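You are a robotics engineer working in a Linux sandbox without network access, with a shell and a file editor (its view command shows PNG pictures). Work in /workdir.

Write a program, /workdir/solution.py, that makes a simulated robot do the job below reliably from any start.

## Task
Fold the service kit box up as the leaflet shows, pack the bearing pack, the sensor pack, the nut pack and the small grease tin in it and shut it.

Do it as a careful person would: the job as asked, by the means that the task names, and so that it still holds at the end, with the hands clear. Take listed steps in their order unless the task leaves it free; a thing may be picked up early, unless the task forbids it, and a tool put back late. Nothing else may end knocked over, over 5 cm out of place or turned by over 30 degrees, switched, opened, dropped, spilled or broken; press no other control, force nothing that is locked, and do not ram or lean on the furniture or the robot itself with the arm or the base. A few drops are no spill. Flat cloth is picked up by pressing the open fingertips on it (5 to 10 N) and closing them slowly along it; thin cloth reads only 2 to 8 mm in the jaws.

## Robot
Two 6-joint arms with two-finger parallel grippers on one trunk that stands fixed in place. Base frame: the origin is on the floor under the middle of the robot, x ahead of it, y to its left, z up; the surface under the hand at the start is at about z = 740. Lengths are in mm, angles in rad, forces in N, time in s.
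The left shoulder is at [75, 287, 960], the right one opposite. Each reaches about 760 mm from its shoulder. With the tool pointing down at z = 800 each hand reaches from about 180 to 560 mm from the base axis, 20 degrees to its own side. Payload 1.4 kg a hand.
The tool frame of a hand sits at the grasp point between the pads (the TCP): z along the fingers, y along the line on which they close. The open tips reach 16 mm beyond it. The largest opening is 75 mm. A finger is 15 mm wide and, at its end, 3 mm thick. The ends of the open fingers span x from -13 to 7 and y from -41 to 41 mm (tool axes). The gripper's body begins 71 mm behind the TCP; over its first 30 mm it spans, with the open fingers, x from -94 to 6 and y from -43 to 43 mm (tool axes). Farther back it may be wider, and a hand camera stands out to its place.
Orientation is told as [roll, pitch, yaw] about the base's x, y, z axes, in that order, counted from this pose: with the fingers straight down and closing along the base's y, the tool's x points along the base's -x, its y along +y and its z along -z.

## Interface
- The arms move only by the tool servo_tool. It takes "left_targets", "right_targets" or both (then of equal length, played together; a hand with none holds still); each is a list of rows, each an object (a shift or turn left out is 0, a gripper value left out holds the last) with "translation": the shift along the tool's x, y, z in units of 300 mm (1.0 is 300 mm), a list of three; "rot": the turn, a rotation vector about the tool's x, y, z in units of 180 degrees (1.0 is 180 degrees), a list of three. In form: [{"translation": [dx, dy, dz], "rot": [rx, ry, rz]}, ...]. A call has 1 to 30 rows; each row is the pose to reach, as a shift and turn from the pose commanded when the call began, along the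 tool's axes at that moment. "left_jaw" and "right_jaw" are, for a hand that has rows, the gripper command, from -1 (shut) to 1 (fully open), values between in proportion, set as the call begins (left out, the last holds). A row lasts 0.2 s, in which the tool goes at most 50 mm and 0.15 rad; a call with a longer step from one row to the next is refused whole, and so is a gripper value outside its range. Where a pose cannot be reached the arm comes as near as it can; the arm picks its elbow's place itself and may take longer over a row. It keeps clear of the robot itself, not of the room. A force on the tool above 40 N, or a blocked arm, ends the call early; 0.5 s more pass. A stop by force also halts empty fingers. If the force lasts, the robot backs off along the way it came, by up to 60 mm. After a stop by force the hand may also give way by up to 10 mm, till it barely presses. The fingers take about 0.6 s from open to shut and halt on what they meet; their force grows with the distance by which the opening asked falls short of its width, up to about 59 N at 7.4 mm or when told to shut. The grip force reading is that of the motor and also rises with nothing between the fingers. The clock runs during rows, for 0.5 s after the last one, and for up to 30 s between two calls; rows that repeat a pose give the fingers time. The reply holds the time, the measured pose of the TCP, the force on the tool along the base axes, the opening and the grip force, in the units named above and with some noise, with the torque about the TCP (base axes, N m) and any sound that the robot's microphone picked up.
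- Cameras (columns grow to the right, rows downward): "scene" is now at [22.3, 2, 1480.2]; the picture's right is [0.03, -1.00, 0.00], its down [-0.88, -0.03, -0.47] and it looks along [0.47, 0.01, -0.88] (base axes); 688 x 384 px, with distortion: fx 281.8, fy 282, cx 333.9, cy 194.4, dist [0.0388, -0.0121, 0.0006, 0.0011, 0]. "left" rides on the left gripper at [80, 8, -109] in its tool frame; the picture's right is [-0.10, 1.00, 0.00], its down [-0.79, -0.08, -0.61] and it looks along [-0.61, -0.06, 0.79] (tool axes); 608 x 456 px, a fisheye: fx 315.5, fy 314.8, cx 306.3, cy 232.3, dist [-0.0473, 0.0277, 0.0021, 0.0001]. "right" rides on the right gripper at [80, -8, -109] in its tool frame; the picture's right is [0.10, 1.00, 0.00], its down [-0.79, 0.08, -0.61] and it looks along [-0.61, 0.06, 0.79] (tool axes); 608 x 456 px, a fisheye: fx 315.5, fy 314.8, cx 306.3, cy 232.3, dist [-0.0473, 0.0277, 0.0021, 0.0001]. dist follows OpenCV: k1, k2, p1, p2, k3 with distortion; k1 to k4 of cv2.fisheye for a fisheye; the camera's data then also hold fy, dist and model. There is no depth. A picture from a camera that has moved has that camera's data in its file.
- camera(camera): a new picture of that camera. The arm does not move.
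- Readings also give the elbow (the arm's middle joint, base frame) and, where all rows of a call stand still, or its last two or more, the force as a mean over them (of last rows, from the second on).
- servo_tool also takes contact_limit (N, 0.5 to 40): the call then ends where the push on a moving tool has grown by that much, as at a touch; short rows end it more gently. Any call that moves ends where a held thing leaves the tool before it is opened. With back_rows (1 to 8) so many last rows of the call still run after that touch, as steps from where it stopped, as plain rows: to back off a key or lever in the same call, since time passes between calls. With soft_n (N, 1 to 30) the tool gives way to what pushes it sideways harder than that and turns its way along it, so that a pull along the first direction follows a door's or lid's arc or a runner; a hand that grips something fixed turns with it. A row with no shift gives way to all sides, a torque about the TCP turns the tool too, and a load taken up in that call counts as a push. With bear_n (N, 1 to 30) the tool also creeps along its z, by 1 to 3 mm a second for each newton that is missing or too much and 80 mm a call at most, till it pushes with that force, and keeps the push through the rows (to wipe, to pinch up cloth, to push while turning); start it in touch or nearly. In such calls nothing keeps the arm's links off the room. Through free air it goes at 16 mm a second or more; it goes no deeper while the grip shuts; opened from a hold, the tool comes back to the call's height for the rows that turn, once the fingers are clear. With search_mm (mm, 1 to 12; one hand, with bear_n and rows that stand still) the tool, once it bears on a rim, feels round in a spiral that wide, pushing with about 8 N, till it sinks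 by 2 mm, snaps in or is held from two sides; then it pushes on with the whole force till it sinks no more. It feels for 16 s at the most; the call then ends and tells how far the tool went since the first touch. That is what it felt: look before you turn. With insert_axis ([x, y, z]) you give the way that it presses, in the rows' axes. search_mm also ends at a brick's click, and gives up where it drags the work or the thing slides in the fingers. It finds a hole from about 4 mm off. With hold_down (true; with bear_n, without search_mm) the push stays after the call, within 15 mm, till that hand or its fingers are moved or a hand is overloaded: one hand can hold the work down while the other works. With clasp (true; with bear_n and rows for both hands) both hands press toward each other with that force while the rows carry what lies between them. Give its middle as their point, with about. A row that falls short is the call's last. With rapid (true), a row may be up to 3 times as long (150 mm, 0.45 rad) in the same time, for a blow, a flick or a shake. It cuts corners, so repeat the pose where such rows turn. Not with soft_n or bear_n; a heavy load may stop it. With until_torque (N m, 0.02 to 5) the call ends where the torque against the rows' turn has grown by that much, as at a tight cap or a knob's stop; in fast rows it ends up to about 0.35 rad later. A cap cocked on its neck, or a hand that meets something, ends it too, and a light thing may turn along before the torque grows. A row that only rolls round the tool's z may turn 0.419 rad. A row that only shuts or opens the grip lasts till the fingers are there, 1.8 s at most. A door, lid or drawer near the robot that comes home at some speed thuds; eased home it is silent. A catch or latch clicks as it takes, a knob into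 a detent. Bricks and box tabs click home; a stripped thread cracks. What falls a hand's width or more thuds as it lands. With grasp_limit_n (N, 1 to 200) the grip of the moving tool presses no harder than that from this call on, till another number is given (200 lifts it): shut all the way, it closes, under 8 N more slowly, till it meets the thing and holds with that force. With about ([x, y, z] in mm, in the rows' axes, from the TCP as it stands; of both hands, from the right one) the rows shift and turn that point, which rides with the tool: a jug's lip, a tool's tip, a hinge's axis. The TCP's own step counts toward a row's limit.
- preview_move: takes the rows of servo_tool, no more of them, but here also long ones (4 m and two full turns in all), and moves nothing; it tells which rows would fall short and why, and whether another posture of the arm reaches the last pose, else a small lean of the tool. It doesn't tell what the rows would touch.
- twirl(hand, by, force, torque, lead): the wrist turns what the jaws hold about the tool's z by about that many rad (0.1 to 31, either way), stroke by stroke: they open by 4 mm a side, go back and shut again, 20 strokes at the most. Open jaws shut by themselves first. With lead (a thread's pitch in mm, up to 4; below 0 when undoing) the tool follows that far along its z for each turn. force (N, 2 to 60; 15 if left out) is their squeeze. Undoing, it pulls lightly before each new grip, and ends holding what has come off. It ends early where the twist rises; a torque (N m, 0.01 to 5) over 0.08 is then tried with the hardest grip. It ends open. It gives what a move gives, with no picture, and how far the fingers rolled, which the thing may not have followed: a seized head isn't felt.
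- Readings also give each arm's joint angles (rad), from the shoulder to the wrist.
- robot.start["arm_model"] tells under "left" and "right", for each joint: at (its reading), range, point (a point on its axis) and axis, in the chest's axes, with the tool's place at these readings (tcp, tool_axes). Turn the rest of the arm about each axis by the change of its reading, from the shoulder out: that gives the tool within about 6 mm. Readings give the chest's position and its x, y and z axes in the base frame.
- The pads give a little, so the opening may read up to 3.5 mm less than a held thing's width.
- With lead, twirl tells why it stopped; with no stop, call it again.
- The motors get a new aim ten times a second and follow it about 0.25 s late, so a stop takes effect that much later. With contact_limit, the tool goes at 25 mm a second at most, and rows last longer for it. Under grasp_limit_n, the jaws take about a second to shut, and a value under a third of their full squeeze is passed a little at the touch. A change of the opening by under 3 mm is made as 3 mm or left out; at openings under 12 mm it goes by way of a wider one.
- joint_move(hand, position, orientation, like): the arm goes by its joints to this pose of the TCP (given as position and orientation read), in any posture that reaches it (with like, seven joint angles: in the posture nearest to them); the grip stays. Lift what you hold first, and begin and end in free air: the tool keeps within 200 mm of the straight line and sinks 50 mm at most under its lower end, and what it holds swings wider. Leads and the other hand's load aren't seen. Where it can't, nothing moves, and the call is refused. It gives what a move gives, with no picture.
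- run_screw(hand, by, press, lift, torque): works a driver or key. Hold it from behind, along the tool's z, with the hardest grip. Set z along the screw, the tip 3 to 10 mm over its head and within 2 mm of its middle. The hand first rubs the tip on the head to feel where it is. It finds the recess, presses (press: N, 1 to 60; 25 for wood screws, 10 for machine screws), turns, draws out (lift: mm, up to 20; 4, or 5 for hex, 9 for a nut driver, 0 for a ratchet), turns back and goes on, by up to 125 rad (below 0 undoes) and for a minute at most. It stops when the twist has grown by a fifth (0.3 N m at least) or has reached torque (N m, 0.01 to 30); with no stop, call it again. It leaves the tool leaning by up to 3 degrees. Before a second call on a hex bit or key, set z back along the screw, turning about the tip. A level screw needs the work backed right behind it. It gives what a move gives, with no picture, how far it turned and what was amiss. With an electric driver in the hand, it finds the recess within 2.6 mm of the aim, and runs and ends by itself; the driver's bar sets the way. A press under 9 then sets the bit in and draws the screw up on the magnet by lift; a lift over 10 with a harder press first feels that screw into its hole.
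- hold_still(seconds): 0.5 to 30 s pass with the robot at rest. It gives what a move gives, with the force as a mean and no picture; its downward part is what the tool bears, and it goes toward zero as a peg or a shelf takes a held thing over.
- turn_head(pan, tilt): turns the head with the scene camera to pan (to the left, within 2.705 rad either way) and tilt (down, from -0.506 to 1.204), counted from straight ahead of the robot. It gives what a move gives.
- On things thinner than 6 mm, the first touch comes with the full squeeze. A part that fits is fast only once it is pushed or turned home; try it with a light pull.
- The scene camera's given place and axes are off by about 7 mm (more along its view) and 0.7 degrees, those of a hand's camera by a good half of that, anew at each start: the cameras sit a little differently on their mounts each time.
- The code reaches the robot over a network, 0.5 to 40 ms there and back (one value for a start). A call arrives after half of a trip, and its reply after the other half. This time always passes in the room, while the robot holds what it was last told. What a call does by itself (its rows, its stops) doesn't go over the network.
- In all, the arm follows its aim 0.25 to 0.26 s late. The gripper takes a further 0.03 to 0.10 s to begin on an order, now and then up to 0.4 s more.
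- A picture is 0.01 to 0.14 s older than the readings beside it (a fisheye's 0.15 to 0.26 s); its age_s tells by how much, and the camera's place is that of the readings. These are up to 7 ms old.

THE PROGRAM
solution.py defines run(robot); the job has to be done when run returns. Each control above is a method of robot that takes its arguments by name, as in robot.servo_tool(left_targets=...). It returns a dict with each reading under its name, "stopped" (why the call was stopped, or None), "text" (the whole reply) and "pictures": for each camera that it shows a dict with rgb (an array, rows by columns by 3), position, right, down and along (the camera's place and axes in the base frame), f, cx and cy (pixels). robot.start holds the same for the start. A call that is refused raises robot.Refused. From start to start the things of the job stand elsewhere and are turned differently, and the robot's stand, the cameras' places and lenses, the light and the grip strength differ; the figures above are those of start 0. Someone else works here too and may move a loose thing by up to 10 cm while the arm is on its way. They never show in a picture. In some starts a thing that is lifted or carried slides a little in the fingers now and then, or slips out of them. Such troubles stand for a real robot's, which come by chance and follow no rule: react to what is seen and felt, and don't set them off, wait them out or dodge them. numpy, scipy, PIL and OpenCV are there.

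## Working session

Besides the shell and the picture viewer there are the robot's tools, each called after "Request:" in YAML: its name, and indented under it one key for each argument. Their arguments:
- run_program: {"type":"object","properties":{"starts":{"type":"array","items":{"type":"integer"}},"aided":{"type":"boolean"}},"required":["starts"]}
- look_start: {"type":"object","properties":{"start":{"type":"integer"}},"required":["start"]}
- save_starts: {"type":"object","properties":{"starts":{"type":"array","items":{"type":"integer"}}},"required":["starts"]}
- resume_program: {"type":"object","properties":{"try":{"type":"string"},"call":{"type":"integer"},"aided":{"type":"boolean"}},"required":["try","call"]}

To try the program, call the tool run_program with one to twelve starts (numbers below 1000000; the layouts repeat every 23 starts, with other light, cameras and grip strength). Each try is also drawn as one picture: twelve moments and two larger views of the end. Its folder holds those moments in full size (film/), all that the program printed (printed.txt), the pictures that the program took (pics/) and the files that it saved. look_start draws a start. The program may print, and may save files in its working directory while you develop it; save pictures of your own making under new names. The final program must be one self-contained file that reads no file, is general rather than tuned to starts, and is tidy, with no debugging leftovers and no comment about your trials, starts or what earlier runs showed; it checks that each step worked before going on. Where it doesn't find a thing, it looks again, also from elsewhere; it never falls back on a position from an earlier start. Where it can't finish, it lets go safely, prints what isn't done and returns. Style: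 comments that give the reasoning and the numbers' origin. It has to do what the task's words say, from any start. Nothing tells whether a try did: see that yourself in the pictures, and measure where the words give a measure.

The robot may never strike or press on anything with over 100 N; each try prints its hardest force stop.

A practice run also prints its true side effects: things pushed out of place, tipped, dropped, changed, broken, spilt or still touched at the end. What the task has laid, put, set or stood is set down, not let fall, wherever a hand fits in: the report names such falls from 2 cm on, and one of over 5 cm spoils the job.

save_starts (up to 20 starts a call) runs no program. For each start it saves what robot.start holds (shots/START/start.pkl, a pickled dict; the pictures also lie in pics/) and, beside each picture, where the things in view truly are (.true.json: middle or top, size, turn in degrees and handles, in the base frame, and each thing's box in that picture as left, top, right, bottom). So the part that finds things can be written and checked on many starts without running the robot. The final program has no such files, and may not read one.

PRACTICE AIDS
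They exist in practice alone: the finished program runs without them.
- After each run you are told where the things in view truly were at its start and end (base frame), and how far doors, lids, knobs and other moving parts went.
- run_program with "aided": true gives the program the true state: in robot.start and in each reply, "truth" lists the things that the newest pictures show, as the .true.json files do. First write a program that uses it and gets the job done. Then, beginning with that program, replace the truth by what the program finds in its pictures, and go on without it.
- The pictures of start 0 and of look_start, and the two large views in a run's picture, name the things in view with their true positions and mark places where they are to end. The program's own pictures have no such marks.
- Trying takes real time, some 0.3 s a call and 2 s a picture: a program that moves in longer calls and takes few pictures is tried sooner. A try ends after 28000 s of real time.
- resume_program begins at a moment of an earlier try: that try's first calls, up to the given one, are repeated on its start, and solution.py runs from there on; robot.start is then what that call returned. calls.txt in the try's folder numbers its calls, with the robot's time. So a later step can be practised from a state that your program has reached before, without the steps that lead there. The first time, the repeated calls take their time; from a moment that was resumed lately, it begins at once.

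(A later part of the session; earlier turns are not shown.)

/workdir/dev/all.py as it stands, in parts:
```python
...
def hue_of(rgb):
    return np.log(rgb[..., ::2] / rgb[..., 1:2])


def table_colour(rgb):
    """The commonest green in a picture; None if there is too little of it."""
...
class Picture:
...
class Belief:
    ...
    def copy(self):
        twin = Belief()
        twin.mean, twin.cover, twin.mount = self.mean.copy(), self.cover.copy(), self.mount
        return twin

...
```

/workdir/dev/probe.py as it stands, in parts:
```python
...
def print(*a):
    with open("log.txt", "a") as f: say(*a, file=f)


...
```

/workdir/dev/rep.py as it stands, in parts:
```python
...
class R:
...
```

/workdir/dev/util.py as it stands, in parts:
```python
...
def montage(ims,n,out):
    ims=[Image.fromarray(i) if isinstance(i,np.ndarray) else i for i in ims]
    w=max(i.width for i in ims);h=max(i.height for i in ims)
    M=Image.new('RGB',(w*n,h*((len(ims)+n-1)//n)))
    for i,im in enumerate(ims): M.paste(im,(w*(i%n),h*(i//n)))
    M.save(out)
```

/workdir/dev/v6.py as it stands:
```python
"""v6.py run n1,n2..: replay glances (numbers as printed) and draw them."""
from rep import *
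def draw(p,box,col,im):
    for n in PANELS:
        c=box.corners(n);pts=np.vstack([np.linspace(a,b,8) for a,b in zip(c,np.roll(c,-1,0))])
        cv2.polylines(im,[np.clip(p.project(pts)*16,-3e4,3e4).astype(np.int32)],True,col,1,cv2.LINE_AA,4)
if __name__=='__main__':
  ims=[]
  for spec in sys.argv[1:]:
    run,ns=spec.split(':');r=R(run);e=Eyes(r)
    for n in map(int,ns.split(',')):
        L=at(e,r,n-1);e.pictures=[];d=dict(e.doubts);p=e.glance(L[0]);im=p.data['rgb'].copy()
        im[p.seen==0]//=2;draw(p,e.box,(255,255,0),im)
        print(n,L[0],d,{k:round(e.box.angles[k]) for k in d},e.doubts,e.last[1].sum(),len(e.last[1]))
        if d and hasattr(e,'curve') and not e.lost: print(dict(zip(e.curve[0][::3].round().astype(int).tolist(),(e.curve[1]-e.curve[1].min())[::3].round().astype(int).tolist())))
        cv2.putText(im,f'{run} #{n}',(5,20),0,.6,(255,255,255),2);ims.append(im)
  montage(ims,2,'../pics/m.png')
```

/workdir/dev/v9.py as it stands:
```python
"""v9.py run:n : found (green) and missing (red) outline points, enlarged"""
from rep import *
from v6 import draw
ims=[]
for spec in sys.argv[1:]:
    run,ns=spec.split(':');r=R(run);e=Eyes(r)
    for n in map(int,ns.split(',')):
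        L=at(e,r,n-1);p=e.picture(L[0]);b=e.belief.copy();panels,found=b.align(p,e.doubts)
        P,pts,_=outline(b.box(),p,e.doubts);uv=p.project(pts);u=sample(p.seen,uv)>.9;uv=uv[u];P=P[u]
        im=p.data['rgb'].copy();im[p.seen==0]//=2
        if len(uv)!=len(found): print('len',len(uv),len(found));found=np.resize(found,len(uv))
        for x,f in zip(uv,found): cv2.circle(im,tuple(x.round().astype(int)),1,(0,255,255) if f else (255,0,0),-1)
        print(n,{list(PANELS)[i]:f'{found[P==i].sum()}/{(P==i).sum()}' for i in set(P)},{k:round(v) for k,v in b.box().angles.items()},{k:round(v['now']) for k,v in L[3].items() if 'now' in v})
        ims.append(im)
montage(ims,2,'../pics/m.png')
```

View /workdir/pics/m.png

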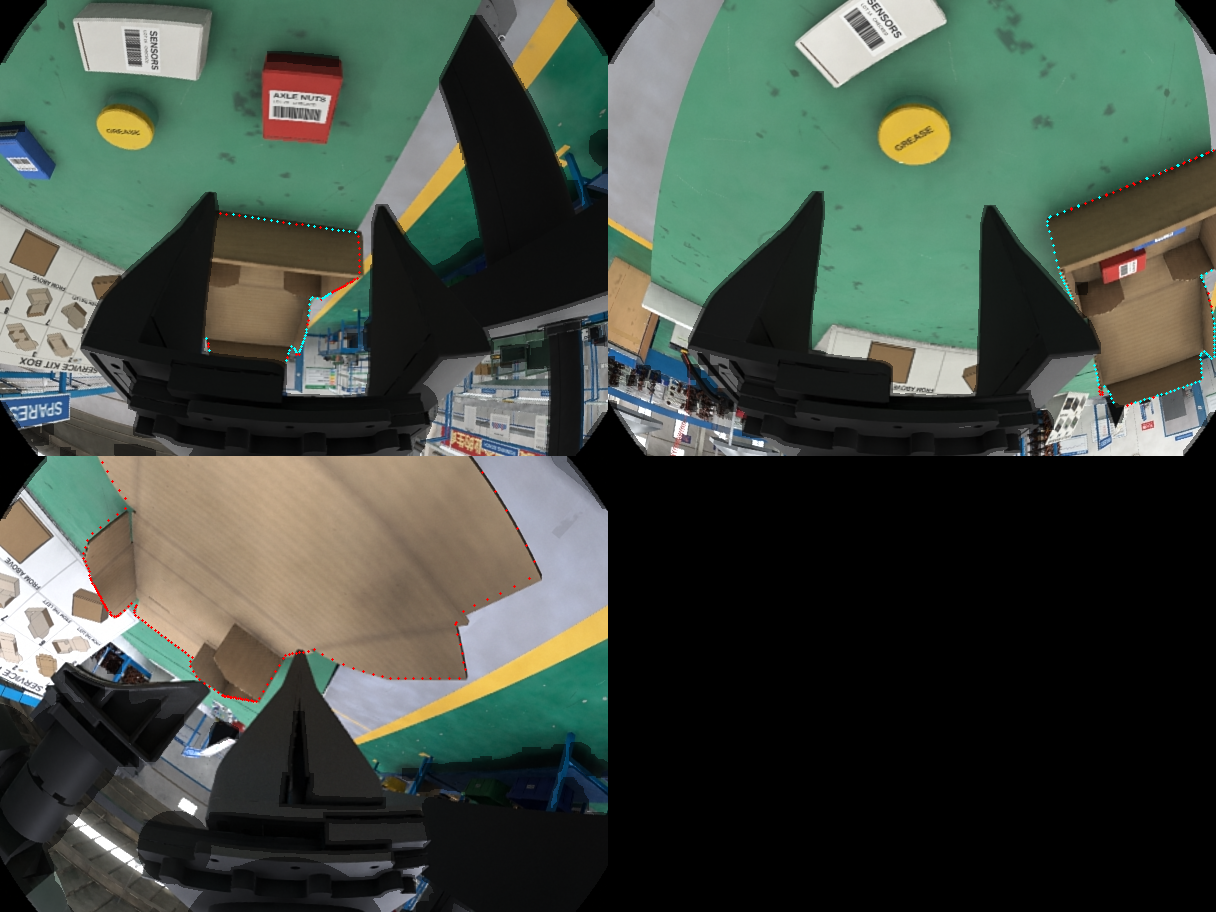

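```bash
cd /workdir && cat src/e1_picture.py; sed -n '/^def outline/,$p' src/e2_belief.py
```

```text
# ---------------------------------------------------------------- pictures
# Colours are told apart by their hue: log(red / green) and log(blue / green), which shade leaves alone.
# Each picture is first balanced so that the table has the colour below; the hues were measured that way.

TABLE_COLOUR = np.array([90.0, 150.0, 117.0])
HUES = {"table": (-0.51, -0.25), "card": (0.15, -0.32), "bearing pack": (-0.43, 0.48), "sensor pack": (0.01, -0.02),
        "nut pack": (0.85, -0.11), "small grease tin": (0.15, -1.0)}


def sample(image, uv):
    """The image's values at these pixel positions; 0 outside it."""
    flat = np.clip(uv, -9, 9999).astype(np.float32).reshape(-1, uv.shape[-2], 2)
    return cv2.remap(image.astype(np.float32, copy=False), flat, None, cv2.INTER_LINEAR).reshape(uv.shape[:-1] + image.shape[2:])


def hue_of(rgb):
    return np.log(rgb[..., ::2] / rgb[..., 1:2])


def table_colour(rgb):
    """The commonest green in a picture; None if there is too little of it."""
    pixels = rgb[::3, ::3].reshape(-1, 3)
    hue = hue_of(pixels)
    green = (hue[:, 0] < -0.3) & (hue[:, 1] < 0.05) & (pixels[:, 1] > 70)
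    if green.sum() < 400:
        return None
    green &= np.linalg.norm(hue - np.median(hue[green], 0), axis=1) < 0.15
    return np.median(pixels[green], 0)


class Picture:
    def __init__(self, camera, data, usual_table):
        self.camera, self.data = camera, data
        self.reported = frame(data["position"], axes(data["along"], data["right"]))
        self.pose = self.reported                  # where the camera is believed to have been
        self.matrix = np.array([[data["f"], 0, data["cx"]], [0, data["fy"], data["cy"]], [0, 0, 1]])
        self.fisheye, self.dist = data["model"] == "fisheye", np.array(data["dist"], float)
        rgb = cv2.GaussianBlur(data["rgb"].astype(np.float32), (0, 0), 0.8) + 1
        self.table = table_colour(rgb)
        if self.table is None:
            self.table = usual_table
        self.rgb = rgb * (TABLE_COLOUR / self.table).astype(np.float32)
        self.hue, self.light = hue_of(self.rgb), self.rgb.max(2)
        # Closing the mask fills the dark flutes in the cut edges.
        self.card = cv2.morphologyEx((self.has_hue("card", 0.18) & (self.light > 50)).astype(np.uint8), cv2.MORPH_CLOSE, np.ones((3, 3))) > 0
        # Edges, from 0 to 1: steps in red of 7 to 20 percent within a few pixels. The card's own grain stays below that.
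        step = cv2.morphologyEx(np.log(self.rgb[..., 0]), cv2.MORPH_GRADIENT, np.ones((3, 3)))
        self.edges = cv2.GaussianBlur(cv2.dilate(np.clip((step - 0.07) / 0.12, 0, 1), np.ones((3, 3))), (0, 0), 1)
        # The grippers are nearly black; what lies behind them is unknown.
        dark = (self.light < 80) & ~self.card & ~(self.has_hue("table", 0.17) & (self.light > 50))
        dark = cv2.morphologyEx(dark.astype(np.uint8), cv2.MORPH_OPEN, np.ones((5, 5)))
        self.seen = 1 - cv2.dilate(dark, np.ones((7, 7)))

    def has_hue(self, name, within):
        return ((self.hue - np.float32(HUES[name])) ** 2).sum(2) < within ** 2

    def project(self, points, pose=None):
        x, y, z = np.moveaxis(apply(inverse(self.pose if pose is None else pose), points), -1, 0)
        k = self.dist
        if self.fisheye:
            r = np.hypot(x, y) + 1e-9
            angle = np.arctan2(r, z)
            a2 = angle ** 2
            scale = angle * (1 + a2 * (k[0] + a2 * (k[1] + a2 * (k[2] + a2 * k[3])))) / r
            u, v = x * scale, y * scale
        else:
            x, y = x / np.maximum(z, 1), y / np.maximum(z, 1)
            r2 = np.minimum(x * x + y * y, 3)
            scale = 1 + r2 * (k[0] + r2 * (k[1] + r2 * k[4]))
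            u, v = x * scale + 2 * k[2] * x * y + k[3] * (r2 + 2 * x * x), y * scale + k[2] * (r2 + 2 * y * y) + 2 * k[3] * x * y
        return np.stack([u, v], -1) * self.matrix.diagonal()[:2] + self.matrix[:2, 2]

    def rays(self, uv):
        undistort = cv2.fisheye.undistortPoints if self.fisheye else cv2.undistortPoints
        xy = undistort(uv.astype(float)[:, None], self.matrix, self.dist)[:, 0]
        rays = np.column_stack([xy, np.ones(len(xy))])
        return turn(self.pose, rays / np.linalg.norm(rays, axis=1)[:, None])

    def hide(self, balls):
        """Mark what the arms may cover as unknown. Balls close to the camera are its own dark gripper."""
        local = apply(inverse(self.pose), balls[:, :3])
        distances = np.linalg.norm(local, axis=1)
        for (u, v), radius, distance, depth in zip(self.project(balls[:, :3]), balls[:, 3], distances, local[:, 2]):
            if depth > 0.3 * distance and radius > 20 and distance > 3 * radius:
                size = self.data["f"] * (radius + 14) / (distance if self.fisheye else depth ** 1.5 / distance ** 0.5)
                cv2.circle(self.seen, (int(u), int(v)), int(size), 0, -1)


def best_of(score, start, spans, counts, rounds=3):
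    """Grid search that closes in: score takes rows of parameters. Gives the best row and its score."""
    best, spans = np.array(start, float), np.array(spans, float)
    for _ in range(rounds):
        grid = np.stack(np.meshgrid(*(np.linspace(-s, s, n) for s, n in zip(spans, counts))), -1).reshape(-1, len(spans)) + best
        scores = np.concatenate([score(grid[i:i + 2000]) for i in range(0, len(grid), 2000)])
        best, spans, counts = grid[scores.argmax()], 2 * spans / (np.array(counts) - 1), [7] * len(spans)
    return best, scores.max()


def camera_mount(picture, tool, opening):
    """Where a hand's camera sits in the tool's frame: as reported, but shifted so that the fingers' outline fits."""
    outline = np.array([(6, 15.3, -30), (6, 8.8, -15), (6, 5.3, 0), (6, 2.7, 16), (6, 0, 16), (-5.3, 0, 16), (-19.1, 0, 0), (-28.6, 0, -15)])
    outline = np.vstack([np.linspace(a, b, 8)[1:-1] for a, b in zip(outline, outline[1:])]) + (0, opening / 2, 0)
    points, mount = np.vstack([outline, outline[::-1] * (1, -1, 1)]), inverse(tool) @ picture.reported
    along = np.gradient(picture.project(points, mount).reshape(-1, 6, 2), axis=1).reshape(-1, 2)
    outward = along[:, ::-1] * (-1, 1) / np.linalg.norm(along, axis=1)[:, None]
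    light = np.minimum(picture.light, 130)

    def contrast(shifts, gap):
        uv = picture.project(points - shifts[:, None], mount)
        return (sample(light, uv + gap * outward) - sample(light, uv - gap * outward)).mean(1)

    shift = best_of(lambda shifts: contrast(shifts, 3), (0, 0, 0), (14, 10, 14), (19, 15, 19), 1)[0]
    return frame(best_of(lambda shifts: contrast(shifts, 1), shift, (3, 3, 3), (9, 9, 9))[0]) @ mount
def outline(box, picture, doubts):
    """The points of the box's outline in a picture: their panels, places, and outward directions across the view.

    Left out are the panels beyond a crease in doubt, and all that they may cover.
    """
    (points, outward, face), eye = placed_rims(box), picture.pose[:3, 3]
    view = points - eye
    # Where the rim itself shows, the outline is its far edge.
    points = points + face * CARD / 2 * np.sign(dots(view, face)) * -np.sign(dots(view, outward))
    across_view = units(np.cross(np.cross(face, outward), view))
    facing = dots(across_view, outward)
    across_view *= np.sign(facing)
    beyond = points + across_view * (3 + 3 * np.linalg.norm(view, axis=1)[:, None] / picture.data["f"])
    rays = units(beyond - eye)
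    free = np.isinf(box.hits(eye, rays)).all(0) & (abs(facing[:, 0]) > 0.08)
    # A rim just inside the outline of a nearer panel is hidden by it.
    grazing = points[free] + across_view[free] / 2
    free[free] = np.isinf(box.hits(eye, units(grazing - eye))).all(0)
    for name, (_, spread) in doubts.items():
        free &= ~among(with_children(name))[RIM_PANEL]
        for angle in np.clip(box.angles[name] + np.array([-1.2, -0.6, 0.6, 1.2]) * spread, 0, 180):
            free[free] = np.isinf(box.but({name: angle}).hits(eye, rays[free], with_children(name))).all(0)
    return RIM_PANEL[free], points[free], across_view[free]


def find_edges(picture, uv, normals, spread):
    """Along each normal, how far it is to the likeliest change from card to something else; NaN where none shows."""
    reach = np.clip(3 * spread + 2.5, 0, 60)
    s = np.arange(-np.ceil(reach.max()) - 3, np.ceil(reach.max()) + 3.1, 0.5)
    lines = uv[:, None] + s[:, None] * normals[:, None]
    warmth = sample(picture.rgb @ np.float32([1, -0.5, -0.5]), lines)
    card, seen = sample(picture.card, lines), sample(picture.seen, lines)
    fall = warmth[:, 4:-8] - warmth[:, 8:-4]
    peak = (fall >= np.roll(fall, 1, 1)) & (fall > np.roll(fall, -1, 1)) & (fall > 10)
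    peak &= (card[:, :-12] > 0.5) & (card[:, 12:] < 0.5) & (seen[:, 6:-6] > 0.9) & (abs(s[6:-6]) < reach[:, None])
    peak[:, [0, -1]] = False
    best = np.where(peak, np.log(np.clip(fall, 1, 30)) - (s[6:-6] / reach[:, None]) ** 2, -9).argmax(1).clip(1, fall.shape[1] - 2)
    before, at, after = (fall[np.arange(len(uv)), best + k] for k in (-1, 0, 1))
    return np.where(peak.any(1), s[6:-6][best] + 0.25 * (after - before) / (2 * at - before - after + 1e-9), np.nan)


class Belief:
    def __init__(self):
        self.mean = np.concatenate([ARM_MEAN, ARM_MEAN, np.zeros(23)])
        self.cover = np.diag(np.concatenate([ARM_SPREAD, ARM_SPREAD, SCENE_SPREAD, np.zeros(3), np.full(14, 0.7)]) ** 2)
        self.mount = {}

    def box(self):
        x, y, yaw = self.mean[PLACE]
        return Shape(on_table(x, y, yaw / 200), dict(zip(CREASES, self.mean[ANGLES])))

    def spreads(self):
        return dict(zip(CREASES, np.sqrt(self.cover.diagonal()[ANGLES])))

    def copy(self):
        twin = Belief()
        twin.mean, twin.cover, twin.mount = self.mean.copy(), self.cover.copy(), self.mount
        return twin

    def assume(self, slots, values, spread):
        """Forget what was known of these entries."""
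        self.mean[slots], self.cover[slots], self.cover[:, slots] = values, 0, 0
        self.loosen(slots, spread)

    def loosen(self, slots, spread):
        slots = np.arange(len(self.mean))[slots]
        self.cover[slots, slots] += np.square(spread)

    def camera(self, picture, mean):
        errors = mean[ERRORS[picture.camera]]
        if picture.camera == "scene":
            return picture.reported @ nudge(errors)
        return true_pose(picture.camera, picture.joints, errors) @ self.mount[picture.camera]

    def motions(self, picture, box):
        """How a unit of each entry moves the box against the camera: rows of (shift at the origin, turn)."""
        rows = np.zeros((len(self.mean), 6))
        for i in np.r_[ERRORS[picture.camera]]:
            change = picture.pose @ inverse(self.camera(picture, self.mean + 0.01 * (np.arange(len(self.mean)) == i)))
            rows[i] = np.append(change[:3, 3], rotvec(change[:3, :3])) / 0.01
        pivots = [(box.base[:3, 3], UP / 200)] + [(C[:3, 3], -np.radians(C[:3, 1])) for C in map(box.crease, CREASES)]
        rows[PLACE.start:ANGLES.stop] = [*np.eye(6)[:2], *(np.append(np.cross(point, axis), axis) for point, axis in pivots)]
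        return rows

    def align(self, picture, doubts):
        """Fit the outline to a picture. Gives each point's panel and whether it was found."""
        prior, cover, floor = self.mean.copy(), self.cover, 0
        picture.pose = self.camera(picture, prior)
        motions = self.motions(picture, self.box())
        for _ in range(6):
            panels, points, outward = outline(self.box(), picture, doubts)
            uv = picture.project(points)
            used = sample(picture.seen, uv) > 0.9 if len(uv) else []
            if np.sum(used) < 8:
                self.mean = prior
                return panels[:0], np.zeros(0, bool)
            panels, points, outward, uv = panels[used], points[used], outward[used], uv[used]
            slopes = np.stack([picture.project(points + 0.1 * step) - uv for step in np.eye(3)], 2) / 0.1
            along = np.einsum("nij,nj->ni", slopes, np.cross(outward, points - picture.pose[:3, 3]))
            normals = units(along[:, ::-1] * (1, -1))
            pull = np.einsum("ni,nij->nj", normals, slopes)
            normals, pull = (v * np.sign(dots(pull, outward)) for v in (normals, pull))
            J = np.column_stack([pull, np.cross(points, pull)]) @ motions.T
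            J[:, ANGLES] *= FAMILIES[panels]
            spread = np.maximum(np.sqrt(((J @ cover) * J).sum(1)), floor)
            offsets = find_edges(picture, uv, normals, spread)
            found = np.isfinite(offsets)
            # An edge is good to half a pixel and the blank's measures to half a mm; five neighbours share their errors.
            noise = np.hypot(0.5, 0.5 * np.linalg.norm(pull[found], axis=1))
            J, wanted = J[found], offsets[found] + J[found] @ (self.mean - prior)
            for softness in (0.6, 0.3, 0.15, 0.08):
                misses = wanted - J @ (self.mean - prior)
                weights = 1 / (5 * noise ** 2) / (1 + (misses / (1.5 * noise + softness * spread[found])) ** 2) ** 2
                cover = np.linalg.solve(np.eye(len(prior)) + self.cover @ (J.T * weights) @ J, self.cover)
                self.mean = prior + cover @ J.T @ (weights * wanted)
            picture.pose, floor = self.camera(picture, self.mean), np.median(spread) / 2.5
        self.cover = (cover + cover.T) / 2
        misses = abs(wanted - J @ (self.mean - prior))
        found[found] = misses < 1 + 2 * noise
        return panels, found


def locate(box, pictures, spans, counts):
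    """The shift and turn (as in PLACE) that lay the box over most card in these pictures."""
    points = np.vstack([apply(box.frames[name], RIM_POINT[RIM_PANEL == i][::4] - 4 * RIM_OUTWARD[RIM_PANEL == i][::4])
                        for i, name in enumerate(PANELS)]) - box.base[:3, 3]
    maps = [cv2.GaussianBlur((2.0 * picture.card - 1) * picture.seen, (0, 0), 1.5).astype(np.float32) for picture in pictures]

    def score(rows):
        placed = np.einsum("rij,nj->rni", [rz(yaw / 200) for yaw in rows[:, 2]], points) + (rows * (1, 1, 0))[:, None] + box.base[:3, 3]
        return sum(sample(image, picture.project(placed)).mean(1) for image, picture in zip(maps, pictures)) / len(pictures)

    return best_of(score, (0, 0, 0), spans, counts)


def misfit(box, name, shapes, picture):
    """How badly each of these shapes, which differ from the box beyond one crease, explains a picture.

    It is the area (cm2) in which card is wrongly there or missing, and the length (cm) of cut edges that do not
    show, less that of those that do. Only these tell a panel from the card behind it.
    """
    family, eye = with_children(name), picture.pose[:3, 3]
    corners = picture.project(np.vstack([shape.corners(other) for shape in shapes[::3] + shapes[-1:] for other in family]))
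    low, high = (np.clip(v, 0, np.array(picture.card.shape[::-1]) - 1).astype(int) for v in (corners.min(0) - 8, corners.max(0) + 8))
    step = int(np.sqrt(np.prod(high - low) / 4000)) + 1
    v, u = (a.ravel() for a in np.mgrid[low[1]:high[1]:step, low[0]:high[0]:step])
    v, u = (a[picture.seen[v, u] > 0] for a in (v, u))
    if len(u) < 30:
        return np.zeros(len(shapes))
    rays, card = picture.rays(np.column_stack([u, v])), picture.card[v, u]
    bare = np.isinf(box.hits(eye, rays, [other for other in PANELS if other not in family])).all(0)
    pixel = np.linalg.norm(box.crease(name)[:3, 3] - eye) / picture.data["f"]          # mm
    own = among(family)[RIM_PANEL]
    drawn = np.zeros(picture.card.shape, np.uint8)

    def edges(shape, chosen):
        points = placed_rims(shape)[0][chosen & RIM_CUT]
        distances = np.linalg.norm(points - eye, axis=1)
        uv = picture.project(points)
        return uv[(shape.hits(eye, units(points - eye)).min(0) > distances - 7) & (sample(picture.seen, uv) > 0.9)]

    # An edge that the other panels account for is no evidence.
    for spot in edges(box, ~own):
        cv2.circle(drawn, tuple(spot.astype(int)), int(5 / pixel) + 1, 1, -1)
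    evidence = (0.45 - picture.edges) * (1 - drawn)
    costs = []
    for shape in shapes:
        wrong = np.isinf(shape.hits(eye, rays[bare], family)).all(0) == card[bare]
        uv = edges(shape, own)
        costs.append((wrong.sum() * (step * pixel / 10) ** 2, 0.7 * sample(evidence, uv).sum() if len(uv) else 0))
    return np.sum(costs, 1)
```

```bash
cd /workdir/dev && cat rep.py; grep -h LOST ../runs/076_start*/glances.txt /dev/null -H | cut -c9-110
```

```text
"""Replays logged pictures."""
from util import *
import time,sys,re
def source(names=None):
    import os
    return open('/workdir/dev/all.py').read()
VERBOSE=[]
exec(source())
def entries(run):
    out=[]
    with open(f'/workdir/runs/{run}/log.pkl','rb') as f:
        while True:
            try: e=list(pickle.load(f))
            except EOFError: return out
            e[1]['rgb']=cv2.imdecode(e[1]['rgb'],1);out.append(e)
class R:
    def __init__(s,run): s.start=pickle.load(open(f'/workdir/runs/{run}/start.pkl','rb'));s.log=entries(run);s.i=0
    def camera(s,camera):
        e=s.log[s.i];assert e[0]==camera;return {'pictures':{camera:e[1]}}
def at(e,r,i,state=True):
    """Put the eyes in the state before picture i."""
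    r.i=i;L=r.log[i];e.arms.reply=L[2]
    if state:
        e.belief.mean,e.belief.cover,e.belief.mount,e.doubts,e.joints=pickle.loads(L[5])[:5];e.box=e.belief.box()
    return L
076_start12/glances.txt:  #44 l 614s 16/44 LOST d[0. 0. 0.] e[8 -3 0]
076_start15/glances.txt:  #20 r 222s 4/19 LOST d[0. 0. 0.] e[7 2 0]
076_start15/glances.txt:  #63 r 752s 77/114 LOST d[0. 0. 0.] e[6 3 -0] i=30(18)
076_start15/glances.txt:  #67 r 767s 77/113 LOST d[0. 0. 0.] e[7 3 -0] i=28(18)
076_start16/glances.txt:  #10 l 81s 0/36 LOST d[0. 0. 0.] e[-1 -3 0]
076_start16/glances.txt:  #13 l 124s 0/0 LOST d[0. 0. 0.] e[-4 -2 0] s-=15?(21)
076_start16/glances.txt:  #48 l 672s 11/52 LOST d[0. 0. 0.] e[-1 -2 0]
076_start2/glances.txt:  #94 r 1273s 2/94 LOST d[0. 0. 0.] e[9 8 -0]
076_start2/glances.txt:  #98 r 1330s 35/81 LOST d[0. 0. 0.] e[6 3 -0]
076_start3/glances.txt:  #8 l 68s 0/48 LOST d[0. 0. 0.] e[-13 -1 -0] s-=15?(10)
076_start3/glances.txt:  #13 l 119s 0/43 LOST d[0. 0. 0.] e[-12 -2 0] s-=15?(16)
076_start5/glances.txt:  #19 r 206s 0/0 LOST d[0. 0. 0.] e[2 6 0] fe-=-0(-10) be-=0(-10)
076_start7/glances.txt:  #14 l 159s 0/26 LOST d[0. 0. 0.] e[3 8 -0] s+=15?(17)
076_start7/glances.txt:  #36 r 459s 0/93 LOST d[0. 0. 0.] e[4 8 1]
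076_start9/glances.txt:  #13 l 144s 4/58 LOST d[0. 0. 0.] e[1 -2 0] s+=80?(80)
076_start9/glances.txt:  #15 l 156s 0/54 LOST d[0. 0. 0.] e[-0 -0 1]
076_start9/glances.txt:  #18 l 192s 0/16 LOST d[0. 0. 0.] e[-4 -1 1] s-=15?(18)
076_start9/glances.txt:  #50 r 575s 4/37 LOST d[0. 0. 0.] e[1 1 0]
076_start9/glances.txt:  #51 r 597s 0/0 LOST d[0. 0. 0.] e[1 1 0]
```

```bash
cd /workdir/dev && export OMP_NUM_THREADS=1 OPENBLAS_NUM_THREADS=1; cat > t.py <<'E'
from rep import *
np.set_printoptions(precision=2,suppress=True,linewidth=200)
L={12:[44],15:[20,63],16:[10,48],2:[94,98],3:[8],7:[14,36],9:[13,15,50]}
ims=[]
for s,ns in L.items():
    r=R(f'076_start{s}')
    for n in ns:
        cam=r.log[n-1][0]
        T=[table_colour(cv2.GaussianBlur(e[1]['rgb'].astype(np.float32),(0,0),.8)+1) for e in r.log[:n+20] if e[0]==cam];T=np.array([t for t in T if t is not None])
        p=Picture(cam,r.log[n-1][1],np.median(T,0))
        H=hue_of(T)
        print(s,n,cam,p.table.round(),hue_of(p.table),'usual',np.median(T,0).round(),np.median(H,0),'sd',H.std(0))
        im=p.data['rgb'].copy();im[p.card]=(im[p.card]*.5+(127,0,127)).astype(np.uint8);im[p.seen==0]//=3
        cv2.putText(im,f'{s} #{n}',(5,40),0,1.2,(255,255,255),3);ims.append(cv2.resize(im,(340,255),interpolation=cv2.INTER_AREA))
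montage(ims[:12],4,'../pics/m.png')
E
python3 t.py
```

```text
12 44 left [ 83. 128.  99.] [-0.43 -0.26] usual [ 92. 147. 113.] [-0.47 -0.27] sd [0.03 0.01]
15 20 right [ 76. 132. 101.] [-0.55 -0.27] usual [ 76. 126.  97.] [-0.52 -0.26] sd [0.02 0.01]
15 63 right [ 72. 119.  92.] [-0.5  -0.25] usual [ 73. 123.  95.] [-0.52 -0.26] sd [0.03 0.01]
16 10 left [ 48. 117.  87.] [-0.9  -0.29] usual [ 88. 149. 111.] [-0.52 -0.3 ] sd [0.13 0.01]
16 48 left [ 74. 124.  92.] [-0.52 -0.3 ] usual [ 85. 143. 106.] [-0.52 -0.3 ] sd [0.09 0.01]
2 94 right [ 79. 132. 105.] [-0.51 -0.23] usual [ 85. 145. 115.] [-0.53 -0.23] sd [0.03 0.01]
2 98 right [ 89. 150. 120.] [-0.52 -0.22] usual [ 85. 145. 115.] [-0.53 -0.23] sd [0.03 0.01]
3 8 left [ 42. 113.  92.] [-0.99 -0.21] usual [ 88. 156. 129.] [-0.58 -0.19] sd [0.12 0.01]
7 14 left [ 53. 112.  94.] [-0.76 -0.18] usual [ 86. 145. 122.] [-0.54 -0.18] sd [0.06 0.01]
7 36 right [ 38. 114.  97.] [-1.09 -0.16] usual [ 88. 155. 132.] [-0.57 -0.16] sd [0.11 0.01]
9 13 left [ 91. 147. 111.] [-0.48 -0.28] usual [ 88. 147. 111.] [-0.52 -0.29] sd [0.09 0.01]
9 15 left [ 46. 107.  81.] [-0.84 -0.28] usual [ 88. 147. 110.] [-0.52 -0.29] sd [0.09 0.01]
9 50 right [107. 171. 131.] [-0.46 -0.26] usual [105. 169. 130.] [-0.46 -0.27] sd [0.02 0.01]
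```

View /workdir/pics/m.png

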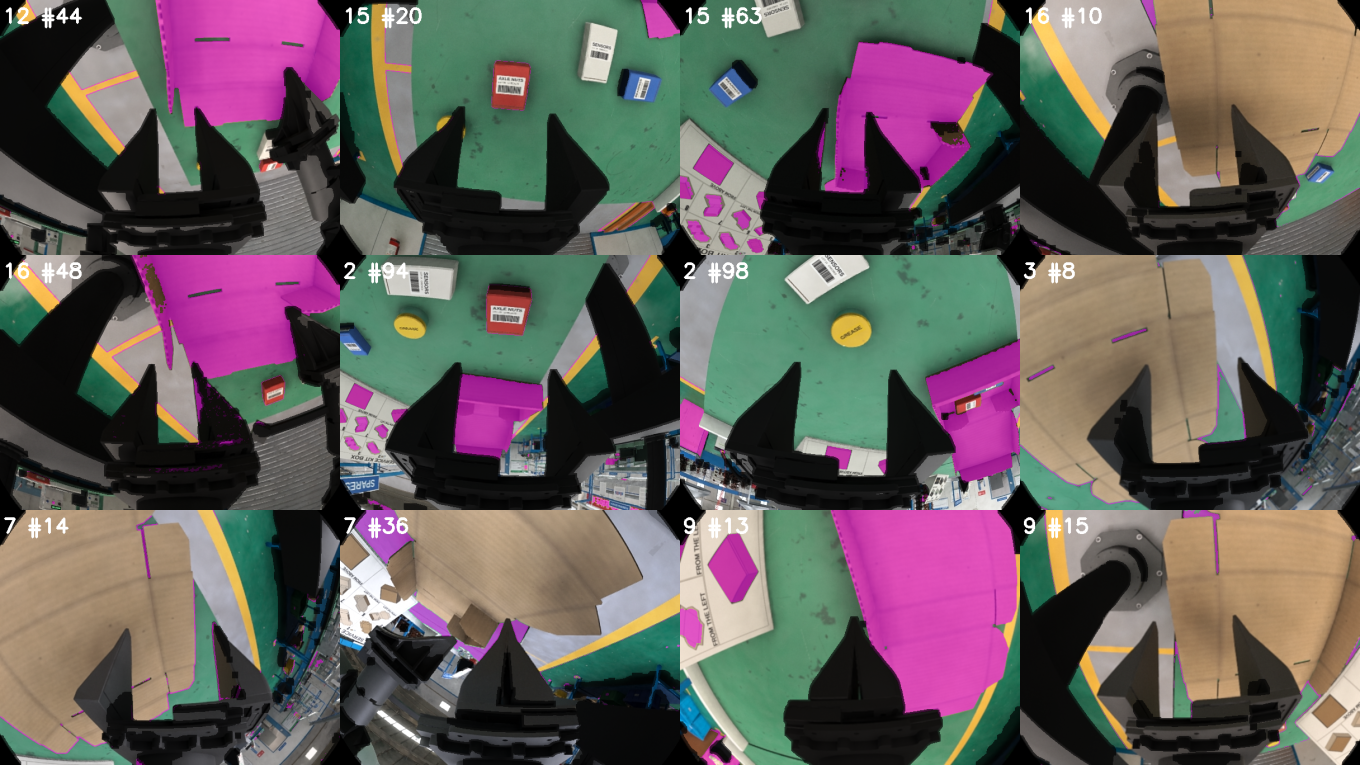

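```bash
cd /workdir && sed -n 1,29p src/e4_eyes.py; sed -n 38,75p src/e4_eyes.py; cd dev; export OMP_NUM_THREADS=1 OPENBLAS_NUM_THREADS=1; cat > t.py <<'E'
from rep import *
r=R('076_start2')
for n in range(89,99):
    L=r.log[n-1];t=L[3]['service kit box'];print(n,L[0],L[2]['time_s'],t['centre'],t['yaw'],'service kit box' in L[4],{k:round(v['now']) for k,v in L[3].items() if k in('back','lid','flap') and k in L[4]})
E
python3 t.py;  python3 v9.py 076_start12:44 076_start16:48 076_start9:13 076_start15:63 2>&1 | cut -c1-50
```

```text
# ---------------------------------------------------------------- looking

# Creases that may fold instead of one before them, and the degrees which that one then lacks for each of theirs.
CHAINS = {"lid": ("back", 0.75), "inner": ("front", 0.45)}


class Eyes:
    """What is known of the scene, kept up to date from pictures."""

    def __init__(self, robot):
        self.robot, self.belief = robot, Belief()
        self.arms = Arms(robot, self.errors)
        self.items = {name: Item(name) for name in ITEMS}
        self.to_leaflet = self.from_edge = np.full(MAP.shape[:2], 1000.0)
        self.doubts, self.fixed, self.lost, self.pictures = {}, set(), False, []
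        self.table_colours, self.joints = {}, {}
        for camera, data in robot.start["pictures"].items():
            picture = Picture(camera, data, TABLE_COLOUR)
            self.table_colours[camera] = picture.table
            if camera in HANDS:
                self.belief.mount[camera] = camera_mount(picture, read_pose(robot.start, camera), self.arms.opening(camera))
                self.joints[camera] = self.arms.joints(camera)
        self.box = self.belief.box()

    def errors(self, hand):
        return self.belief.mean[ERRORS[hand]]

    def picture(self, camera):
        picture = Picture(camera, self.robot.camera(camera=camera)["pictures"][camera], self.table_colours[camera])
        self.table_colours[camera] = picture.table
        slots = ERRORS[camera]
        if camera in HANDS:
            # What the arm's model misses changes with the posture: the tool's nudge may wander as the arm moves.
            picture.joints = self.arms.joints(camera)
            self.belief.loosen(slice(slots.stop - 6, slots.stop), 0.3 + min(np.linalg.norm(picture.joints - self.joints[camera]), 1) * 0.7)
            self.joints[camera] = picture.joints
        else:
            self.belief.loosen(slots, 0.1)
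        picture.pose = self.belief.camera(picture, self.belief.mean)
        for hand in HANDS:
            picture.hide(arm_balls(hand, self.arms.joints(hand), self.arms.opening(hand), self.arms.pose(hand)))
        return picture

    def survey(self):
        """Find the flat blank, the table and the leaflet from above; False if the blank is not seen."""
        picture = self.picture("scene")
        blank = patches(from_above(picture, picture.card, CARD) > 0.5)
        if not blank:
            return False
        # The blank's area has its middle 51 mm from the floor's.
        middle = MAP[blank[0]].mean(0)
        tries, fits = [], []
        for yaw in np.radians(np.arange(0, 360, 30)):
            place = np.append(middle - rz(yaw)[:2, 1] * 51, 200 * yaw)
            shift, score = locate(self.box.but(base=on_table(*place[:2], yaw)), [picture], (30, 30, 52), (7, 7, 7))
            tries.append((score, place + shift))
        # Turned end for end the blank covers nearly the same area: its outline decides.
        for _, place in sorted(tries, key=lambda entry: -entry[0])[:4]:
            belief = self.belief.copy()
            belief.assume(PLACE, place, (8, 8, 8))
            found = belief.align(picture, {})[1]
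            fits.append((found.mean() if len(found) > 60 else 0, belief))
        share, belief = max(fits, key=lambda entry: entry[0])
        if share < 0.85:
            return False
89 left 1217.3 [401.0, 53.0, 741.0] -10.0 True {'back': 37, 'flap': 22}
90 right 1225.4 [401.0, 53.0, 741.0] -10.0 True {'back': 37, 'flap': 22}
91 left 1235.1 [401.0, 53.0, 741.0] -10.0 True {'back': 37, 'lid': 5, 'flap': 22}
92 right 1265.1 [402.0, 53.0, 741.0] -10.0 True {'lid': 5, 'flap': 68}
93 left 1265.1 [402.0, 53.0, 741.0] -10.0 True {'lid': 5, 'flap': 68}
94 right 1273.1 [398.0, 42.0, 741.0] -10.0 True {'lid': 5, 'flap': 68}
95 right 1298.0 [398.0, 42.0, 741.0] -10.0 True {'back': 35, 'lid': 5}
96 right 1301.5 [398.0, 42.0, 741.0] -10.0 True {'back': 35, 'lid': 5, 'flap': 68}
97 right 1325.3 [398.0, 42.0, 741.0] -10.0 True {'back': 35, 'lid': 5}
98 right 1330.0 [398.0, 42.0, 741.0] -10.0 True {'back': 35, 'lid': 5, 'flap': 68}
44 {'front ear+': '6/8', 'side-': '7/7', 'inner': 
48 {'front': '4/5', 'inner': '16/24', 'front ear+'
13 {'back': '0/1', 'lid': '3/3', 'flap': '16/16', 
63 {'front': '0/7', 'inner': '12/29', 'side+': '15
```

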